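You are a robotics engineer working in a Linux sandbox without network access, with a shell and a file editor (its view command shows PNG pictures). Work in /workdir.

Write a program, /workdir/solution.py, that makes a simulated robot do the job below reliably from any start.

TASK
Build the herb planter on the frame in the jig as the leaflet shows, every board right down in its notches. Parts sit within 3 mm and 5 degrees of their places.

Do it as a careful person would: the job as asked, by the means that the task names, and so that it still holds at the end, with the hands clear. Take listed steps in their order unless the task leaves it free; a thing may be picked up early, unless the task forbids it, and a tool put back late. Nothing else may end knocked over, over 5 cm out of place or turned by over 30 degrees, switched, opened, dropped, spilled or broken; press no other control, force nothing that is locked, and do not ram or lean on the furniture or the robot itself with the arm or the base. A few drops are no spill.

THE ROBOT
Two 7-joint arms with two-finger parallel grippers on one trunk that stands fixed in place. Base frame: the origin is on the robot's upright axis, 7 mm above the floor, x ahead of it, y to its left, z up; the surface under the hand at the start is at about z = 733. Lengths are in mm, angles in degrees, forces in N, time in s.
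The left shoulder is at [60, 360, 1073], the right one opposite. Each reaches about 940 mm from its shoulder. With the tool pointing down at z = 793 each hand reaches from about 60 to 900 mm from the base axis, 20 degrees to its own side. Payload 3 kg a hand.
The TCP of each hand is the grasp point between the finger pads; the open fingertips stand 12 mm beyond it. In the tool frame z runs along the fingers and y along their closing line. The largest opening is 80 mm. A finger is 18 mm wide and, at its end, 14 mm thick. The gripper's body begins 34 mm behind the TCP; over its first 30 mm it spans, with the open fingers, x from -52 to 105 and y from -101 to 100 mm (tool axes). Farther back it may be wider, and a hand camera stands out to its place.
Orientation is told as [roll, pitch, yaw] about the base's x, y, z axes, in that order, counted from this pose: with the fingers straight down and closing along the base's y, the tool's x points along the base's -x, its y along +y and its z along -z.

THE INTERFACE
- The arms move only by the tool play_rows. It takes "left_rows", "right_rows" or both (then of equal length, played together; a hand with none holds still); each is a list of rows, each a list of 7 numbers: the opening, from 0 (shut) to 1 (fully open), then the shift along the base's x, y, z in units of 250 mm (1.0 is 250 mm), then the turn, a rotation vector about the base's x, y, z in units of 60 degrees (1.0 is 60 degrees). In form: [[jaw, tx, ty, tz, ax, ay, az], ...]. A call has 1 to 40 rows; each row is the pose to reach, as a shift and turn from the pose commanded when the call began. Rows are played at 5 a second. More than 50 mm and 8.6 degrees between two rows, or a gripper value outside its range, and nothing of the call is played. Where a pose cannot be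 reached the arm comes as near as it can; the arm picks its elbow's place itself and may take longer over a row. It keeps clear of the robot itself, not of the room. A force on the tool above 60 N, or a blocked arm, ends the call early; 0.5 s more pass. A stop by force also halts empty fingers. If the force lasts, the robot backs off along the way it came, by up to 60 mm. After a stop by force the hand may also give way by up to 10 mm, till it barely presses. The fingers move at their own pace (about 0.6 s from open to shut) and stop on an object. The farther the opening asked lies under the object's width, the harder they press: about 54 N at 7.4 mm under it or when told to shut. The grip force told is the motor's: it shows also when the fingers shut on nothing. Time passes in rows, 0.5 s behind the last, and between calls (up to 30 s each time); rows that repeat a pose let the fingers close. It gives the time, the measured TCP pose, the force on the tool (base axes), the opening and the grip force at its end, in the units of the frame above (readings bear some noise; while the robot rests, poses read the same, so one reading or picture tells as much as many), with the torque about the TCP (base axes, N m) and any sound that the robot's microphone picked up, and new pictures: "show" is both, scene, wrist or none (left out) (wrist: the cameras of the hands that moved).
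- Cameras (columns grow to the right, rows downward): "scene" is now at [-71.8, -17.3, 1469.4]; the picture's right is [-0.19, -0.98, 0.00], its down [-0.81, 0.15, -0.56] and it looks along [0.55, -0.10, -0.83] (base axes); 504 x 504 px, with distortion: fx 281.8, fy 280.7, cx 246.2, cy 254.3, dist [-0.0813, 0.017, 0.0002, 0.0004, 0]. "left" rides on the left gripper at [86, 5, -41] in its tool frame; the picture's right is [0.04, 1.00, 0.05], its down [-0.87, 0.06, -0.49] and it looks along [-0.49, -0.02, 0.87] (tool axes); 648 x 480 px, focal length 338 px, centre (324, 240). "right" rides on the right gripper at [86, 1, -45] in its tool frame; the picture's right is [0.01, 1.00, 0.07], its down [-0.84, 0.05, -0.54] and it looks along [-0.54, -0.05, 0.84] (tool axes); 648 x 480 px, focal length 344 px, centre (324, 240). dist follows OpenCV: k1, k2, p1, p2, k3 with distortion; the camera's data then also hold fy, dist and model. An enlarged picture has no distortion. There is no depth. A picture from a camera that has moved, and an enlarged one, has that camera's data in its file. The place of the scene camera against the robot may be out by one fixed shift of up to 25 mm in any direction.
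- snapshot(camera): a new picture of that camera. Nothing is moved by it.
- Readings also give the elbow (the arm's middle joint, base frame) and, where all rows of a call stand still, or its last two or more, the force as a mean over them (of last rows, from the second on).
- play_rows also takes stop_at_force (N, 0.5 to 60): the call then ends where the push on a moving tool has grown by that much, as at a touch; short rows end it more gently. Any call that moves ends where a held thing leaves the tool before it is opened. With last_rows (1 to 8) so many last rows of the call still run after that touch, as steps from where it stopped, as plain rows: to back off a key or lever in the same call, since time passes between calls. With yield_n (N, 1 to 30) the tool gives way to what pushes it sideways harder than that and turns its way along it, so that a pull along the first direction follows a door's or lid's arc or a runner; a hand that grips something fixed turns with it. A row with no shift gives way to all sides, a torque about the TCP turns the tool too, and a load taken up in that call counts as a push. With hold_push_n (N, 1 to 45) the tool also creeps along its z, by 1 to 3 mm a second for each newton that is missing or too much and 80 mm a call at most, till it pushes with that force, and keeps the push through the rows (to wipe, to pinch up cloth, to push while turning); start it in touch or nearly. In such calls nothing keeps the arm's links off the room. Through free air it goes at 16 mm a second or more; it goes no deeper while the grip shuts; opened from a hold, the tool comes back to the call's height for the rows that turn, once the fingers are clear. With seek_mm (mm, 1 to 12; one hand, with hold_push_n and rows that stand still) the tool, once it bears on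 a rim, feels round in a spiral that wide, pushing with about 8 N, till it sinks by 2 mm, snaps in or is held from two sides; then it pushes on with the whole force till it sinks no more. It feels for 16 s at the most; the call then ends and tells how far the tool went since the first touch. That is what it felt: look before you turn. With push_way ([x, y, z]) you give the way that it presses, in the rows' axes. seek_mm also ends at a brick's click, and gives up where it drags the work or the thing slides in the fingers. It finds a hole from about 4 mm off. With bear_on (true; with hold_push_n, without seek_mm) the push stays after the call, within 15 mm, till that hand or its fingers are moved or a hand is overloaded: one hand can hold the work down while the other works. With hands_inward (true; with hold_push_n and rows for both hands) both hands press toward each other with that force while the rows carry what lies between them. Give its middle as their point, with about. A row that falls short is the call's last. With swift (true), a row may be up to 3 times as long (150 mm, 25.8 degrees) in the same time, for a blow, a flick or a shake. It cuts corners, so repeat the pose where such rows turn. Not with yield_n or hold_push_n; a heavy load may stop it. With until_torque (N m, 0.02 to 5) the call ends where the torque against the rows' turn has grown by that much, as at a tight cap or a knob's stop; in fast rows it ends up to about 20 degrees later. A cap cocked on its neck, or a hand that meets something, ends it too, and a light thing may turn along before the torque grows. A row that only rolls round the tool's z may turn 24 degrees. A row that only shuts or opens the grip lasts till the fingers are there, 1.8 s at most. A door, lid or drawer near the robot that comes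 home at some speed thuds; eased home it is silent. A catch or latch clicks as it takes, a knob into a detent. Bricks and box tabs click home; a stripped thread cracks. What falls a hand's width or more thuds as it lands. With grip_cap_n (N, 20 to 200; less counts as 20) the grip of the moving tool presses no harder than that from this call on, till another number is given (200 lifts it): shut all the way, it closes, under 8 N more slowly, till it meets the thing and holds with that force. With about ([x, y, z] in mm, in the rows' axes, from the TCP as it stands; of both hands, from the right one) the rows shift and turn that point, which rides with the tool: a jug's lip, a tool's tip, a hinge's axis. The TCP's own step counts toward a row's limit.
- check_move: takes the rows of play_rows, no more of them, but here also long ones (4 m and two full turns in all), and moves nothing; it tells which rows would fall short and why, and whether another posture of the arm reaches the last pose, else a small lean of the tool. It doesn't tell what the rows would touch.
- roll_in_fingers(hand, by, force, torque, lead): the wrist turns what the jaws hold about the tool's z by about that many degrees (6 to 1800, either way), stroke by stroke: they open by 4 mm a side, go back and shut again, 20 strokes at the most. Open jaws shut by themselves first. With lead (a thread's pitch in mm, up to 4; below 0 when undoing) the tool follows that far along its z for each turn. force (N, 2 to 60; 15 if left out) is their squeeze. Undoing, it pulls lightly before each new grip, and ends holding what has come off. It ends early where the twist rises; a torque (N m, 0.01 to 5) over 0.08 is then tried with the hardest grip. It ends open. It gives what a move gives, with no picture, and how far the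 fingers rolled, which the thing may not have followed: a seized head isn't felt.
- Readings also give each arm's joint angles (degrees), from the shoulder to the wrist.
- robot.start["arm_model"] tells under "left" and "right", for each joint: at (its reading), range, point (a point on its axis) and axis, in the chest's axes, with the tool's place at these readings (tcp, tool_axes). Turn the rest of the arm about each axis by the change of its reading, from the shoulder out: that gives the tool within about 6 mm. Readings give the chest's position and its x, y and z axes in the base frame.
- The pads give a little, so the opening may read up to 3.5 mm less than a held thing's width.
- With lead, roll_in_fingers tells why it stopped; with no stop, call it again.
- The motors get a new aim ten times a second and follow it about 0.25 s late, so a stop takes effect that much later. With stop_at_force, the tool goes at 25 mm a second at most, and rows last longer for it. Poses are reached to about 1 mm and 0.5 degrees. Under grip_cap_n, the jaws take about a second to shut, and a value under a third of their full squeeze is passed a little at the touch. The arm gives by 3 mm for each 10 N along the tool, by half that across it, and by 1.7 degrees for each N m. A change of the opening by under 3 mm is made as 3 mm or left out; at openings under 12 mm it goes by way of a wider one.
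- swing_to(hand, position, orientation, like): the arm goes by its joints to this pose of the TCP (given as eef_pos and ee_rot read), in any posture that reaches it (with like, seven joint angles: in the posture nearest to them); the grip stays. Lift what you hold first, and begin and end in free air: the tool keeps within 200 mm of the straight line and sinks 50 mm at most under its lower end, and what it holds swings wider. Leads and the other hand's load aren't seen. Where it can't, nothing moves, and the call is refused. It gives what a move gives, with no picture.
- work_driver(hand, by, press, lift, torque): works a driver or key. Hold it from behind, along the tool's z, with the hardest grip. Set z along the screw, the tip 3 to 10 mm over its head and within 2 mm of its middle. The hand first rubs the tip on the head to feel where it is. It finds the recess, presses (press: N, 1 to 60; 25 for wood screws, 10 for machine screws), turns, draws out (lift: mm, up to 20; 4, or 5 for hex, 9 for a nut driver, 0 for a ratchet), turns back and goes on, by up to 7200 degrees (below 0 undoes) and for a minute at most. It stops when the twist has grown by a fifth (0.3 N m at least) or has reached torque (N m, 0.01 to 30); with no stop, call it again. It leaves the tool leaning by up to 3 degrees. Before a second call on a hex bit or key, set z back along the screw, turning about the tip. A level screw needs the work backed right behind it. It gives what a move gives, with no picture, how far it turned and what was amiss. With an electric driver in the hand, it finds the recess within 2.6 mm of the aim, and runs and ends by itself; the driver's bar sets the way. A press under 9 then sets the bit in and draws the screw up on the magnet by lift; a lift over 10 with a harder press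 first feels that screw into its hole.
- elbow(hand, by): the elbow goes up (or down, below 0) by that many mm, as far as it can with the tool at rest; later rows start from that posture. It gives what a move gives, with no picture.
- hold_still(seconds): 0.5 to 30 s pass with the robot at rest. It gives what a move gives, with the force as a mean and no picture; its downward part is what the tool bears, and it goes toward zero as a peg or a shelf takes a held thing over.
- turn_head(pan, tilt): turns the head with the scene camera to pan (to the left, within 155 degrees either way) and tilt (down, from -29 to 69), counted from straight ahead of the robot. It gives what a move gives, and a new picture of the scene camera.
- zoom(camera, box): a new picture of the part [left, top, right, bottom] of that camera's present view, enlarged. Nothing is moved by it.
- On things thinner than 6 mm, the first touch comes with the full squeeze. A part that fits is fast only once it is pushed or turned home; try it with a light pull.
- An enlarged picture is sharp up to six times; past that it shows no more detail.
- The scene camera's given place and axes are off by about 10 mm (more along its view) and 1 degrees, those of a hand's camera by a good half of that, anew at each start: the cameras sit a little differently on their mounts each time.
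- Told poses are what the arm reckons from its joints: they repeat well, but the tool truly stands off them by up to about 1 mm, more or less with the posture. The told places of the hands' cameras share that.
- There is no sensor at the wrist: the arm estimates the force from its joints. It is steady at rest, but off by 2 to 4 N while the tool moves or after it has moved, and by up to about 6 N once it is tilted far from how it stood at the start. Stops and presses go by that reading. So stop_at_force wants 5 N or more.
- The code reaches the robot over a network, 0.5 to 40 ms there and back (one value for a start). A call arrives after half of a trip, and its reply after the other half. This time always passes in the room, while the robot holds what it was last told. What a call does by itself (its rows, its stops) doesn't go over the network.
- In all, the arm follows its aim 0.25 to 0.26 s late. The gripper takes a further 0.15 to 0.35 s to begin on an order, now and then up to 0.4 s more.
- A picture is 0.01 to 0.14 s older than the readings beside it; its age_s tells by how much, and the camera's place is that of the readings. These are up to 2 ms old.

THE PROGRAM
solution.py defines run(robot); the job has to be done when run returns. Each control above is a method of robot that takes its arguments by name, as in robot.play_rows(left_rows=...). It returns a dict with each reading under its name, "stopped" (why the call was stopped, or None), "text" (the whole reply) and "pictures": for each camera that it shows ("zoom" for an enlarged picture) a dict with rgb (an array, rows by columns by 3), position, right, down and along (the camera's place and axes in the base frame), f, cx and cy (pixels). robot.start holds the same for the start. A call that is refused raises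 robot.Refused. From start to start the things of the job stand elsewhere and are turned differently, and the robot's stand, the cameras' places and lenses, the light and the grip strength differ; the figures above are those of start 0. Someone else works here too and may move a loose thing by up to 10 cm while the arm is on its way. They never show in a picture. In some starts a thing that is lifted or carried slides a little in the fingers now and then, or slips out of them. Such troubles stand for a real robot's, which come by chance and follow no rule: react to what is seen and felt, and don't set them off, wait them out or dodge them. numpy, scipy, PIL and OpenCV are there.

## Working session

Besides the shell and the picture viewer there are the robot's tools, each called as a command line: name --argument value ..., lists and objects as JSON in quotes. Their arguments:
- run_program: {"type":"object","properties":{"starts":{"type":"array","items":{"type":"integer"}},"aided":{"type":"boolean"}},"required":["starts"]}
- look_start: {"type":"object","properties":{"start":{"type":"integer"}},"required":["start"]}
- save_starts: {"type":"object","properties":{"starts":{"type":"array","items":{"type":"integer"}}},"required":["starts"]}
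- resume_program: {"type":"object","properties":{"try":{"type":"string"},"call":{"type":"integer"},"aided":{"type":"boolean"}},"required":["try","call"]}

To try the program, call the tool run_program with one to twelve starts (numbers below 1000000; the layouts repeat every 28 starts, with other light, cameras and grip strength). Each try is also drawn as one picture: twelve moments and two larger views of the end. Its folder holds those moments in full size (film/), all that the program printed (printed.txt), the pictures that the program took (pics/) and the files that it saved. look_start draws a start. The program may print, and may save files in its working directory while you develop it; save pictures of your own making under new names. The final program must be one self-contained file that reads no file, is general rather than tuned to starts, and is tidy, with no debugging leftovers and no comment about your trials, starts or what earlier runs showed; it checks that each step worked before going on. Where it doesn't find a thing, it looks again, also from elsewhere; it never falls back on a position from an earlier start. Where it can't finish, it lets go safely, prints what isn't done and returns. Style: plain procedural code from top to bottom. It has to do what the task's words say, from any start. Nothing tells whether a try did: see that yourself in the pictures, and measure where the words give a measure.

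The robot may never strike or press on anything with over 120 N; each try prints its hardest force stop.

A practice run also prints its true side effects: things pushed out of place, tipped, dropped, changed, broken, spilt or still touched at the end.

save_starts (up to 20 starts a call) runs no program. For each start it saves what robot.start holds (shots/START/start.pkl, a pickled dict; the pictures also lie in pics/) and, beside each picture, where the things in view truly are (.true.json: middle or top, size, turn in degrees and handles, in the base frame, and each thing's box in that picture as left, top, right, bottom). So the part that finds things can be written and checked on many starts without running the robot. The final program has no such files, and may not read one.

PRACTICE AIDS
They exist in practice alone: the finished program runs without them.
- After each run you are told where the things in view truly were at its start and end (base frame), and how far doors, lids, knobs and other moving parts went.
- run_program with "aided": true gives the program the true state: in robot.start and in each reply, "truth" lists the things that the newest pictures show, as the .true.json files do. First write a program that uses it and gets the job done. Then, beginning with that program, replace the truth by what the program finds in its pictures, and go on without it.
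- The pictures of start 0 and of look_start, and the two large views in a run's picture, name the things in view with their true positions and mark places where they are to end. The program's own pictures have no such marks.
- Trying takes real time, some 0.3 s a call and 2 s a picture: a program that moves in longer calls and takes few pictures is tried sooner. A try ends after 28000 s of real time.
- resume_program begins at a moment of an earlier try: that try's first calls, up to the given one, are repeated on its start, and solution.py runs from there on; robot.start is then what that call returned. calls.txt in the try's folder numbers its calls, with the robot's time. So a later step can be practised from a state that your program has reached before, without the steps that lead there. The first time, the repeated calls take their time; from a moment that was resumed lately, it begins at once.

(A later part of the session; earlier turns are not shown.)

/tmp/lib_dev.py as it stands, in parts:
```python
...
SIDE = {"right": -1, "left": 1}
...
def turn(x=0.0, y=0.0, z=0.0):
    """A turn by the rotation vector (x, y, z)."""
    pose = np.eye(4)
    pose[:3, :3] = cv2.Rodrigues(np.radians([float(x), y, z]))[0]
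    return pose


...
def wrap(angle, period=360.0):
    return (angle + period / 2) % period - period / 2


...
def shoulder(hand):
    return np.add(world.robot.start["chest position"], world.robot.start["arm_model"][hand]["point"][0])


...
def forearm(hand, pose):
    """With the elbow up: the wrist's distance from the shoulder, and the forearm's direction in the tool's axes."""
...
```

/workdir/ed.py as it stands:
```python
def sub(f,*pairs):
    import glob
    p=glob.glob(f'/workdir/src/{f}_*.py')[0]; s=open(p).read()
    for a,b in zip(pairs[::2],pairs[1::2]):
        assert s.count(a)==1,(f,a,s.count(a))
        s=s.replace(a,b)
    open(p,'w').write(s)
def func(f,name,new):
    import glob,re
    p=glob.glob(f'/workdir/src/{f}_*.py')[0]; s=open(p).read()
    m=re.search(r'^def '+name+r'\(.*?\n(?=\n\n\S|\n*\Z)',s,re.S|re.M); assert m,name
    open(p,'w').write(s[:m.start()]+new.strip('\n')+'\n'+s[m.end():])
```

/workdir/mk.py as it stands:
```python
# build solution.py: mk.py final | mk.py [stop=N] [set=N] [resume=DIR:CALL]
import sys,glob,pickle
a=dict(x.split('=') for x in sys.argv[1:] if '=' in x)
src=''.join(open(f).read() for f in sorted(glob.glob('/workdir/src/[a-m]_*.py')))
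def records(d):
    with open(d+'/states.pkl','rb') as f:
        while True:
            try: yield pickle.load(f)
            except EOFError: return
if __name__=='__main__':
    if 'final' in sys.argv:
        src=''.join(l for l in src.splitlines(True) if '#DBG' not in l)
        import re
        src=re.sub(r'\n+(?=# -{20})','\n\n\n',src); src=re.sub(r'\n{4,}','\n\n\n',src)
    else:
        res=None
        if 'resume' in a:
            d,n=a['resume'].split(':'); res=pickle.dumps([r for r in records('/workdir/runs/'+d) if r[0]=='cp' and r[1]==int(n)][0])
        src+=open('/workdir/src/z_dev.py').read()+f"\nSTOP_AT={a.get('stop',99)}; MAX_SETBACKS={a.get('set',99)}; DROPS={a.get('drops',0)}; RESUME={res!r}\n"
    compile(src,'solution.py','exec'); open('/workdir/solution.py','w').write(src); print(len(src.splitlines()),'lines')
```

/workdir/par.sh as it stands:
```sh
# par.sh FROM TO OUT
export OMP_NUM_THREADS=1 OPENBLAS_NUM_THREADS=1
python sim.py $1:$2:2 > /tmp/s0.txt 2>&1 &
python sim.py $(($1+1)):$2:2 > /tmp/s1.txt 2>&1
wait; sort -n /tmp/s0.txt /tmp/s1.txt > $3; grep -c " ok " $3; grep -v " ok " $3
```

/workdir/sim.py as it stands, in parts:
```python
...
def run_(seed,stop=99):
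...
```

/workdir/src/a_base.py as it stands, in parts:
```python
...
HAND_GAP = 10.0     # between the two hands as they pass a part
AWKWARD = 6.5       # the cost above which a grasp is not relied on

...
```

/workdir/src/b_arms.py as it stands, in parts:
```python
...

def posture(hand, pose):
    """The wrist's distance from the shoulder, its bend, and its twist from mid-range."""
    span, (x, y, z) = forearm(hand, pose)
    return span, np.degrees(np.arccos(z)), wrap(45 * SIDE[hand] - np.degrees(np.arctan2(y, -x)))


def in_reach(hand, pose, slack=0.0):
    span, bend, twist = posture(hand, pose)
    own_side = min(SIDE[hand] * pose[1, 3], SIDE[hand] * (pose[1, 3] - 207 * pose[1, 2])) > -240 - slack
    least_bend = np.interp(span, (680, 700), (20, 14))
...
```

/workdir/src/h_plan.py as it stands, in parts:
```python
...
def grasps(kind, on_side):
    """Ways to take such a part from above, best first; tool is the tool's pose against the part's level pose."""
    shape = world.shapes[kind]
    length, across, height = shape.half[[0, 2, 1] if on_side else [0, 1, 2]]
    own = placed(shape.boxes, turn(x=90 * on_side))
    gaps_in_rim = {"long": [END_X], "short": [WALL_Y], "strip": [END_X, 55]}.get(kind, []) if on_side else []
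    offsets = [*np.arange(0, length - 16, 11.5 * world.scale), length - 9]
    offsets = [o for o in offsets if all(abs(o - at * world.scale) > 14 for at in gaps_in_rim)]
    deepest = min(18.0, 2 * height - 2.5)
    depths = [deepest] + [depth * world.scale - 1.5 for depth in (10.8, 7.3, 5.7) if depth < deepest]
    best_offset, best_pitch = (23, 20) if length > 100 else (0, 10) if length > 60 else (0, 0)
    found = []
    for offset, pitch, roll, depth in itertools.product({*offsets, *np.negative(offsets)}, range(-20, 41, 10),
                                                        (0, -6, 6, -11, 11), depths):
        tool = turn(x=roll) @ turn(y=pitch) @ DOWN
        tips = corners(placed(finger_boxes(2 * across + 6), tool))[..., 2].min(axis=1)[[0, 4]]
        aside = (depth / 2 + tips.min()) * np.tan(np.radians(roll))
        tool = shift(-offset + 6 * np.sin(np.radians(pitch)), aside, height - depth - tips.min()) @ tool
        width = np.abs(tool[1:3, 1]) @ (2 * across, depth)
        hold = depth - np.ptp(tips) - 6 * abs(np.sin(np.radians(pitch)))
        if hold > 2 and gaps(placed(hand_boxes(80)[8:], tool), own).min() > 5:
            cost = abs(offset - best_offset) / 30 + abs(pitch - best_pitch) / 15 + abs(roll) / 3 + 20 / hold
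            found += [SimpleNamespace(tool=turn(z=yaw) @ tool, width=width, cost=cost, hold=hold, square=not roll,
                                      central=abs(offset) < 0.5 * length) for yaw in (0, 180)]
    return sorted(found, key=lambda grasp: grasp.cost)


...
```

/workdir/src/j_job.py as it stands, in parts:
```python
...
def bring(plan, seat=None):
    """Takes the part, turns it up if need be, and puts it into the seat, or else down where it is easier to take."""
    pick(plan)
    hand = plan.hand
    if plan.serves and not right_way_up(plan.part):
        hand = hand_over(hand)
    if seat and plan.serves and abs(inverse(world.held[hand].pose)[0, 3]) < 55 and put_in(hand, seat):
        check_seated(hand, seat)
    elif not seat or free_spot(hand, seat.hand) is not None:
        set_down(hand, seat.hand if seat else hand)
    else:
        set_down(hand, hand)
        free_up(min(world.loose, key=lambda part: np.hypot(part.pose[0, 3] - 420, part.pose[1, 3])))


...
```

```bash
cd /workdir && cat > e59.py <<'E'
from ed import *
func('b','posture','''
def posture(hand, pose):
    """The wrist's distance from the shoulder, its bend (below zero if backward), and its twist from mid-range."""
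    span, (x, y, z) = forearm(hand, pose)
    out = pose[:3, 3] - 207 * pose[:3, 2] - shoulder(hand)
    hinge = pose[:2, :2] @ (y, -x)
    sense = -1 if out[0] * hinge[1] - out[1] * hinge[0] < -0.8 * np.hypot(*out[:2]) * np.hypot(x, y) else 1
    return span, sense * np.degrees(np.arccos(z)), wrap(45 * SIDE[hand] - np.degrees(np.arctan2(sense * y, -sense * x)))
''')
sub('a','''AWKWARD = 6.5 ''','''OFF_MIDDLE = 55.0   # how far from its middle a part may be held as it is put in
AWKWARD = 6.5 ''')
sub('h','central=abs(offset) < 0.5 * length','central=abs(tool[0, 3]) < OFF_MIDDLE')
sub('j','[0, 3]) < 55 and','[0, 3]) < OFF_MIDDLE and')
E
cat > t57.py <<'E'
from sim import *
old=dev.travel
def tr(hand,pose):
    span,(x,y,z)=forearm(hand,pose); out = pose[:3, 3] - 207 * pose[:3, 2] - shoulder(hand)
    hinge = pose[:2, :2] @ (y, -x)
    r=np.degrees(np.arccos(np.clip((out[0] * hinge[1] - out[1] * hinge[0])/(np.hypot(*out[:2]) * np.hypot(x, y)),-1,1)))
    S.append((round(r),sys._getframe(1).f_code.co_name))
    return old(hand,pose)
import sim
dev.travel=sim.travel=tr
for a in sys.argv[1:]:
    S=[]; run_(int(a)); print('    ',sorted(S)[-4:],sorted(S)[0])
E
export OMP_NUM_THREADS=1; python t57.py $(seq 0 2 27) > /tmp/s0.txt & python t57.py $(seq 1 2 27) > /tmp/s1.txt; wait; cat /tmp/s?.txt | paste - - | sed 's/ ok.*cpu//' | sort -n | cut -c1-150
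```

```text
0 15	     [(44, 'pick'), (51, 'hand_over_'), (60, 'hand_over_'), (61, 'slide_')] (0, 'pick')
1 9	     [(31, 'put_in_'), (41, 'pick'), (45, 'pick'), (60, 'hand_over_')] (0, 'pick')
2 15	     [(54, 'slide_'), (58, 'slide_'), (59, 'hand_over_'), (63, 'hand_over_')] (0, 'pick')
3 11	     [(40, 'pick'), (50, 'slide_'), (55, 'slide_'), (59, 'hand_over_')] (0, 'pick')
4 16	     [(59, 'hand_over_'), (59, 'hand_over_'), (60, 'hand_over_'), (70, 'hand_over_')] (0, 'pick')
5 14	     [(43, 'slide_'), (59, 'hand_over_'), (59, 'slide_'), (62, 'hand_over_')] (0, 'pick')
6 16	     [(51, 'slide_'), (55, 'hand_over_'), (60, 'hand_over_'), (63, 'hand_over_')] (0, 'pick')
7 18	     [(58, 'hand_over_'), (58, 'hand_over_'), (59, 'slide_'), (70, 'hand_over_')] (0, 'pick')
8 16	     [(58, 'slide_'), (59, 'hand_over_'), (59, 'hand_over_'), (63, 'hand_over_')] (0, 'pick')
9 14	     [(55, 'slide_'), (58, 'hand_over_'), (60, 'hand_over_'), (60, 'hand_over_')] (0, 'pick')
10 10	     [(23, 'pick'), (55, 'hand_over_'), (60, 'hand_over_'), (87, 'hand_over_')] (0, 'pick')
11 17	     [(53, 'slide_'), (54, 'hand_over_'), (60, 'hand_over_'), (73, 'hand_over_')] (0, 'pick')
12 16	     [(54, 'hand_over_'), (64, 'hand_over_'), (70, 'hand_over_'), (70, 'hand_over_')] (0, 'pick')
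13 18	     [(54, 'hand_over_'), (55, 'hand_over_'), (64, 'hand_over_'), (72, 'hand_over_')] (0, 'pick')
14 11	     [(55, 'hand_over_'), (58, 'slide_'), (59, 'hand_over_'), (160, 'pick')] (0, 'pick')
15 13	     [(21, 'put_in_'), (30, 'put_in_'), (41, 'slide_'), (58, 'hand_over_')] (0, 'pick')
16 13	     [(55, 'hand_over_'), (60, 'hand_over_'), (61, 'slide_'), (63, 'hand_over_')] (0, 'pick')
17 17	     [(60, 'hand_over_'), (72, 'hand_over_'), (72, 'hand_over_'), (86, 'hand_over_')] (0, 'pick')
18 16	     [(61, 'pick'), (70, 'hand_over_'), (70, 'hand_over_'), (73, 'hand_over_')] (0, 'pick')
19 18	     [(60, 'hand_over_'), (61, 'hand_over_'), (72, 'hand_over_'), (72, 'hand_over_')] (0, 'pick')
20 18	     [(53, 'slide_'), (58, 'hand_over_'), (58, 'hand_over_'), (58, 'hand_over_')] (0, 'pick')
21 16	     [(34, 'pick'), (53, 'slide_'), (58, 'hand_over_'), (60, 'hand_over_')] (0, 'pick')
22 15	     [(60, 'hand_over_'), (60, 'hand_over_'), (63, 'hand_over_'), (63, 'hand_over_')] (0, 'pick')
23 14	     [(55, 'hand_over_'), (58, 'hand_over_'), (60, 'slide_'), (65, 'hand_over_')] (0, 'pick')
24 15	     [(55, 'hand_over_'), (56, 'slide_'), (58, 'slide_'), (71, 'hand_over_')] (0, 'pick')
25 22	     [(54, 'hand_over_'), (54, 'hand_over_'), (54, 'slide_'), (62, 'hand_over_')] (0, 'pick')
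26 18	     [(63, 'hand_over_'), (63, 'hand_over_'), (71, 'hand_over_'), (153, 'pick')] (0, 'pick')
27 13	     [(49, 'slide_'), (51, 'hand_over_'), (58, 'slide_'), (65, 'hand_over_')] (0, 'pick')
```

```bash
cd /workdir && sed -i 's/< -0.8 \* np.hypot/< -0.5 * np.hypot/' e59.py && python e59.py && cp /tmp/r.txt /tmp/r_old.txt && bash par.sh 0 28 /tmp/r.txt; diff <(sed 's/cpu.*//' /tmp/r_old.txt) <(sed 's/cpu.*//' /tmp/r.txt); OMP_NUM_THREADS=1 python sim.py 206 330 408 127 145 150; grep -n "def posture" -A8 src/b_arms.py
```

```text
28
3,15c3,15
< 2 ok built 19 far 925 slides 3 downs 3 righted 0 detour 0   awkward [8.4] 
< 3 ok built 19 far 928 slides 2 downs 3 righted 1 detour 0   awkward [] 
< 4 ok built 19 far 943 slides 0 downs 6 righted 0 detour 0   awkward [7.5, 6.9, 7.4] 
< 5 ok built 19 far 909 slides 3 downs 3 righted 0 detour 0   awkward [11.0] 
< 6 ok built 19 far 923 slides 1 downs 4 righted 0 detour 0   awkward [9.9] 
< 7 ok built 19 far 920 slides 1 downs 7 righted 0 detour 0   awkward [9.9] 
< 8 ok built 19 far 891 slides 1 downs 3 righted 0 detour 0   awkward [10.6] 
< 9 ok built 19 far 906 slides 1 downs 4 righted 0 detour 0   awkward [] 
< 10 ok built 19 far 934 slides 0 downs 3 righted 0 detour 0   awkward [6.9] 
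< 11 ok built 19 far 910 slides 1 downs 5 righted 0 detour 0   awkward [10.8] 
< 12 ok built 19 far 920 slides 1 downs 5 righted 0 detour 0   awkward [] 
< 13 ok built 19 far 931 slides 1 downs 5 righted 0 detour 0   awkward [7.6] 
< 14 ok built 19 far 920 slides 1 downs 2 righted 0 detour 2  NOROUTENOROUTE awkward [9.9] 
---
> 2 ok built 19 far 925 slides 3 downs 2 righted 0 detour 0   awkward [8.4] 
> 3 ok built 19 far 928 slides 2 downs 2 righted 1 detour 0   awkward [] 
> 4 ok built 19 far 943 slides 0 downs 5 righted 0 detour 0   awkward [7.5, 6.9] 
> 5 ok built 19 far 909 slides 3 downs 1 righted 0 detour 0   awkward [11.0] 
> 6 ok built 19 far 923 slides 1 downs 2 righted 0 detour 0   awkward [9.9] 
> 7 ok built 19 far 920 slides 1 downs 4 righted 0 detour 1   awkward [9.9, 7.3] 
> 8 ok built 19 far 891 slides 1 downs 2 righted 0 detour 0   awkward [10.6] 
> 9 ok built 19 far 906 slides 1 downs 3 righted 0 detour 0   awkward [] 
> 10 ok built 19 far 934 slides 0 downs 2 righted 0 detour 0   awkward [6.9] 
> 11 ok built 19 far 910 slides 1 downs 4 righted 0 detour 0   awkward [10.8] 
> 12 ok built 19 far 920 slides 1 downs 4 righted 0 detour 0   awkward [] 
> 13 ok built 19 far 931 slides 1 downs 3 righted 0 detour 0   awkward [7.6] 
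> 14 ok built 19 far 920 slides 1 downs 2 righted 0 detour 0   awkward [7.8] 
17,21c17,21
< 16 ok built 19 far 879 slides 1 downs 5 righted 0 detour 0   awkward [6.9] 
< 17 ok built 19 far 942 slides 1 downs 7 righted 1 detour 0   awkward [8.1, 7.4] 
< 18 ok built 19 far 935 slides 1 downs 6 righted 1 detour 0   awkward [7.3] 
< 19 ok built 19 far 907 slides 0 downs 5 righted 0 detour 0   awkward [12.4] 
< 20 ok built 19 far 928 slides 1 downs 4 righted 0 detour 0   awkward [] 
---
> 16 ok built 19 far 879 slides 1 downs 3 righted 0 detour 0   awkward [6.9] 
> 17 ok built 19 far 942 slides 1 downs 4 righted 0 detour 0   awkward [8.1, 8.6] 
> 18 ok built 19 far 935 slides 1 downs 4 righted 0 detour 0   awkward [8.5] 
> 19 ok built 19 far 907 slides 0 downs 3 righted 0 detour 0   awkward [12.4] 
> 20 ok built 19 far 928 slides 1 downs 2 righted 0 detour 0   awkward [] 
23,27c23,27
< 22 ok built 19 far 935 slides 2 downs 4 righted 0 detour 0   awkward [11.0] 
< 23 ok built 19 far 925 slides 1 downs 4 righted 1 detour 0   awkward [6.9] 
< 24 ok built 19 far 901 slides 2 downs 3 righted 0 detour 0   awkward [] 
< 25 ok built 19 far 934 slides 3 downs 5 righted 0 detour 1 BADBAD NOROUTE awkward [12.6] 
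< 26 ok built 19 far 895 slides 1 downs 6 righted 0 detour 2  NOROUTENOROUTE awkward [] 
---
> 22 ok built 19 far 935 slides 2 downs 2 righted 0 detour 0   awkward [11.0] 
> 23 ok built 19 far 925 slides 1 downs 2 righted 0 detour 0   awkward [7.7] 
> 24 ok built 19 far 901 slides 2 downs 1 righted 0 detour 0   awkward [] 
> 25 ok built 19 far 934 slides 3 downs 4 righted 0 detour 1 BAD  awkward [12.6] 
> 26 ok built 19 far 895 slides 1 downs 4 righted 0 detour 0   awkward [] 
206 ok built 19 far 940 slides 1 downs 4 righted 0 detour 0   awkward [7.0, 10.5, 7.1] cpu 16
330 ok built 19 far 940 slides 2 downs 2 righted 0 detour 0   awkward [] cpu 18
408 ok built 19 far 913 slides 0 downs 3 righted 2 detour 0   awkward [10.9] cpu 12
127 ok built 19 far 937 slides 0 downs 4 righted 1 detour 0   awkward [8.1, 10.7] cpu 16
145 ok built 19 far 890 slides 0 downs 2 righted 0 detour 0   awkward [] cpu 12
150 ok built 19 far 916 slides 0 downs 2 righted 0 detour 0   awkward [7.8] cpu 13
30:def posture(hand, pose):
31-    """The wrist's distance from the shoulder, its bend (below zero if backward), and its twist from mid-range."""
32-    span, (x, y, z) = forearm(hand, pose)
33-    out = pose[:3, 3] - 207 * pose[:3, 2] - shoulder(hand)
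34-    hinge = pose[:2, :2] @ (y, -x)
35-    sense = -1 if out[0] * hinge[1] - out[1] * hinge[0] < -0.5 * np.hypot(*out[:2]) * np.hypot(x, y) else 1
36-    return span, sense * np.degrees(np.arccos(z)), wrap(45 * SIDE[hand] - np.degrees(np.arctan2(sense * y, -sense * x)))
37-
38-
```

```bash
cd /workdir && cat > e60.py <<'E'
from ed import *
sub('h','''            found += [SimpleNamespace(tool=turn(z=yaw) @ tool, width=width, cost=cost, hold=hold, square=not roll,
                                      central=abs(tool[0, 3]) < OFF_MIDDLE) for yaw in (0, 180)]
''','''            central = abs(offset) < 0.5 * length and abs(tool[0, 3]) < OFF_MIDDLE
            found += [SimpleNamespace(tool=turn(z=yaw) @ tool, width=width, cost=cost, hold=hold, square=not roll,
                                      central=central) for yaw in (0, 180)]
''')
E
python e60.py;  bash par.sh 0 28 /tmp/r.txt; diff <(sed 's/cpu.*//' /tmp/r_old.txt) <(sed 's/cpu.*//' /tmp/r.txt); OMP_NUM_THREADS=1 v=1 python sim.py 26 7
```

```text
28
3,11c3,11
< 2 ok built 19 far 925 slides 3 downs 3 righted 0 detour 0   awkward [8.4] 
< 3 ok built 19 far 928 slides 2 downs 3 righted 1 detour 0   awkward [] 
< 4 ok built 19 far 943 slides 0 downs 6 righted 0 detour 0   awkward [7.5, 6.9, 7.4] 
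< 5 ok built 19 far 909 slides 3 downs 3 righted 0 detour 0   awkward [11.0] 
< 6 ok built 19 far 923 slides 1 downs 4 righted 0 detour 0   awkward [9.9] 
< 7 ok built 19 far 920 slides 1 downs 7 righted 0 detour 0   awkward [9.9] 
< 8 ok built 19 far 891 slides 1 downs 3 righted 0 detour 0   awkward [10.6] 
< 9 ok built 19 far 906 slides 1 downs 4 righted 0 detour 0   awkward [] 
< 10 ok built 19 far 934 slides 0 downs 3 righted 0 detour 0   awkward [6.9] 
---
> 2 ok built 19 far 925 slides 3 downs 2 righted 0 detour 0   awkward [8.4] 
> 3 ok built 19 far 928 slides 2 downs 2 righted 1 detour 0   awkward [] 
> 4 ok built 19 far 943 slides 0 downs 5 righted 0 detour 0   awkward [7.5, 6.9, 7.4] 
> 5 ok built 19 far 909 slides 3 downs 1 righted 0 detour 0   awkward [11.0] 
> 6 ok built 19 far 923 slides 1 downs 2 righted 0 detour 0   awkward [9.9] 
> 7 ok built 19 far 920 slides 1 downs 6 righted 0 detour 0   awkward [9.9] 
> 8 ok built 19 far 891 slides 1 downs 2 righted 0 detour 0   awkward [10.6] 
> 9 ok built 19 far 906 slides 1 downs 3 righted 0 detour 0   awkward [] 
> 10 ok built 19 far 934 slides 0 downs 2 righted 0 detour 0   awkward [6.9] 
13,15c13,15
< 12 ok built 19 far 920 slides 1 downs 5 righted 0 detour 0   awkward [] 
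< 13 ok built 19 far 931 slides 1 downs 5 righted 0 detour 0   awkward [7.6] 
< 14 ok built 19 far 920 slides 1 downs 2 righted 0 detour 2  NOROUTENOROUTE awkward [9.9] 
---
> 12 ok built 19 far 920 slides 1 downs 4 righted 0 detour 0   awkward [] 
> 13 ok built 19 far 931 slides 1 downs 3 righted 0 detour 0   awkward [7.6] 
> 14 ok built 19 far 920 slides 1 downs 2 righted 0 detour 0   awkward [9.9] 
17,21c17,21
< 16 ok built 19 far 879 slides 1 downs 5 righted 0 detour 0   awkward [6.9] 
< 17 ok built 19 far 942 slides 1 downs 7 righted 1 detour 0   awkward [8.1, 7.4] 
< 18 ok built 19 far 935 slides 1 downs 6 righted 1 detour 0   awkward [7.3] 
< 19 ok built 19 far 907 slides 0 downs 5 righted 0 detour 0   awkward [12.4] 
< 20 ok built 19 far 928 slides 1 downs 4 righted 0 detour 0   awkward [] 
---
> 16 ok built 19 far 879 slides 1 downs 3 righted 0 detour 0   awkward [6.9] 
> 17 ok built 19 far 942 slides 1 downs 5 righted 1 detour 0   awkward [8.1, 7.4] 
> 18 ok built 19 far 935 slides 1 downs 5 righted 1 detour 0   awkward [7.3] 
> 19 ok built 19 far 907 slides 0 downs 3 righted 0 detour 0   awkward [12.4] 
> 20 ok built 19 far 928 slides 1 downs 3 righted 0 detour 0   awkward [] 
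23,27c23,27
< 22 ok built 19 far 935 slides 2 downs 4 righted 0 detour 0   awkward [11.0] 
< 23 ok built 19 far 925 slides 1 downs 4 righted 1 detour 0   awkward [6.9] 
< 24 ok built 19 far 901 slides 2 downs 3 righted 0 detour 0   awkward [] 
< 25 ok built 19 far 934 slides 3 downs 5 righted 0 detour 1 BADBAD NOROUTE awkward [12.6] 
< 26 ok built 19 far 895 slides 1 downs 6 righted 0 detour 2  NOROUTENOROUTE awkward [] 
---
> 22 ok built 19 far 935 slides 2 downs 2 righted 0 detour 0   awkward [11.0] 
> 23 ok built 19 far 925 slides 1 downs 3 righted 1 detour 0   awkward [6.9] 
> 24 ok built 19 far 901 slides 2 downs 2 righted 0 detour 0   awkward [] 
> 25 ok built 19 far 934 slides 3 downs 4 righted 0 detour 1 BAD  awkward [12.6] 
> 26 ok built 19 far 895 slides 1 downs 4 righted 0 detour 0   awkward [] 
    0 slide right cap [ 878. -201.] [-39.  10.] [690.  35.  38.] [43. 43.] [ 0. -0.]
    0 pick right slat [ 809. -369.] 3.6 True [670.  49. -25.]
    1 pick right slat [ 807. -590.] 1.6 True [703.  57.  18.]
    2 pick right slat [ 689. -707.] 3.6 True [640.  44. -86.]
    3 pick right long [635.  48.] 3.0 True [669.  70. -69.]
    4 pick right long [747. -10.] 3.9 True [662.  47. -65.]
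    4 down [419.  17.]
    4 pick right long [677.  92.] 3.0 True [652.  30.  83.]
    5 pick right short [ 640. -408.] 1.5 True [549.  43. -38.]
    6 pick right short [ 627. -444.] 1.2 True [530.  41. -38.]
    7 pick right cap [ 782. -172.] 5.0 False [663.  48.  35.]
    7 down [ 520. -739.]
    7 pick right long [419.  17.] 1.3 True [493.  47. -35.]
    8 pick right long [639. 132.] 1.3 True [648.  27.  87.]
    9 pick right short [ 404. -133.] 1.9 True [405.  38. -33.]
    10 pick right short [ 465. -424.] 1.9 True [366.  25. -11.]
    11 pick left long [642. 186.] 3.8 True [622.  61.  59.]
    12 pick left long [771. 298.] 3.5 True [605.  37.  62.]
    13 pick right short [ 632. -520.] 3.1 True [584.  45. -32.]
    13 down [419.  17.]
    13 pick right short [419.  17.] 1.2 True [477.  35. -55.]
    14 pick right short [ 567. -663.] 3.1 True [583.  46. -48.]
    15 pick right strip [ 618. -374.] 4.8 False [416.  26. -37.]
    15 down [ 586. -475.]
    15 pick right strip [ 586. -475.] 1.5 True [514.  47. -36.]
    16 pick right strip [ 634. -582.] 1.5 True [590.  57. -38.]
    17 pick right cap [ 839. -190.] 2.9 True [712.  61.  28.]
    18 pick right cap [ 520. -739.] 1.9 True [571.  54. -37.]
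26 ok built 19 far 895 slides 1 downs 4 righted 0 detour 0   awkward [] cpu 21
    0 slide right cap [ 875. -386.] [  0. -30.] [672.  34.  34.] [43. 43.] [ 0. -0.]
    0 pick right cap [ 875. -416.] 9.9 False [695.  44.  32.]
    0 down [ 398. -707.]
    0 pick right slat [ 778. -544.] 3.4 True [660.  48. -66.]
    1 pick right slat [ 680. -678.] 1.5 True [618.  41. -23.]
    2 pick right slat [ 857. -695.] 3.8 False [709.  41.  -8.]
    2 down [ 447. -203.]
    2 pick right slat [ 447. -203.] 4.8 True [376.  25. -49.]
    3 pick right long [ 502. -315.] 2.7 True [398.  35. -14.]
    4 pick right long [ 774. -196.] 3.1 True [685.  75. -68.]
    5 pick right short [ 617. -489.] 1.2 True [526.  42. -43.]
    6 pick right short [ 730. -125.] 1.2 True [658.  59. -74.]
    7 pick right long [ 551. -601.] 1.3 True [516.  51. -33.]
    8 pick right long [770.  35.] 1.3 True [705.  48.  71.]
    9 pick right short [ 525. -510.] 3.2 True [420.  32. -49.]
    10 pick right short [ 500. -538.] 1.2 True [431.  32. -47.]
    11 pick right long [814. -76.] 3.8 True [689.  54. -83.]
    11 down [443. -58.]
    11 pick right long [443. -58.] 1.3 True [438.  36.  -7.]
    12 pick left long [827. 125.] 3.4 True [687.  54.  40.]
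    13 pick right short [ 526. -676.] 3.0 True [552.  43. -30.]
    13 down [ 404. -130.]
    13 pick right short [ 404. -130.] 1.2 True [370.  26. -38.]
    14 pick right short [ 706. -791.] 3.0 True [631.  31. 119.]
    14 down [ 404. -130.]
    14 pick right short [ 404. -130.] 1.2 True [370.  26. -38.]
    15 pick right strip [500. -41.] 1.3 True [490.  37.  -1.]
    16 pick right strip [746.  -8.] 1.3 True [665.  34.  73.]
    17 pick right cap [ 826. -387.] 5.7 False [714.  73.  27.]
    17 down [ 443. -533.]
    17 pick right cap [ 443. -533.] 1.7 True [396.  37. -40.]
    18 pick right cap [ 398. -707.] 1.7 True [454.  41. -61.]
7 ok built 19 far 920 slides 1 downs 6 righted 0 detour 0   awkward [9.9] cpu 19
```

```bash
cd /workdir && rm -rf src_bak8 && cp -r src src_bak8 && python mk.py final && md5sum solution.py && cp solution.py final_035.py && grep -n "note(\|DBG\|checkpoint\|untried" solution.py; awk 'length>125' solution.py | wc -l; python -m pyflakes solution.py 2>&1 | head; (nohup bash par.sh 460 660 /tmp/c.txt > /tmp/c.out 2>&1 &)
```

```text
1694 lines
7a644e08962603eb498835b7b4574bc4  solution.py
3
python3.13: No module named pyflakes
```

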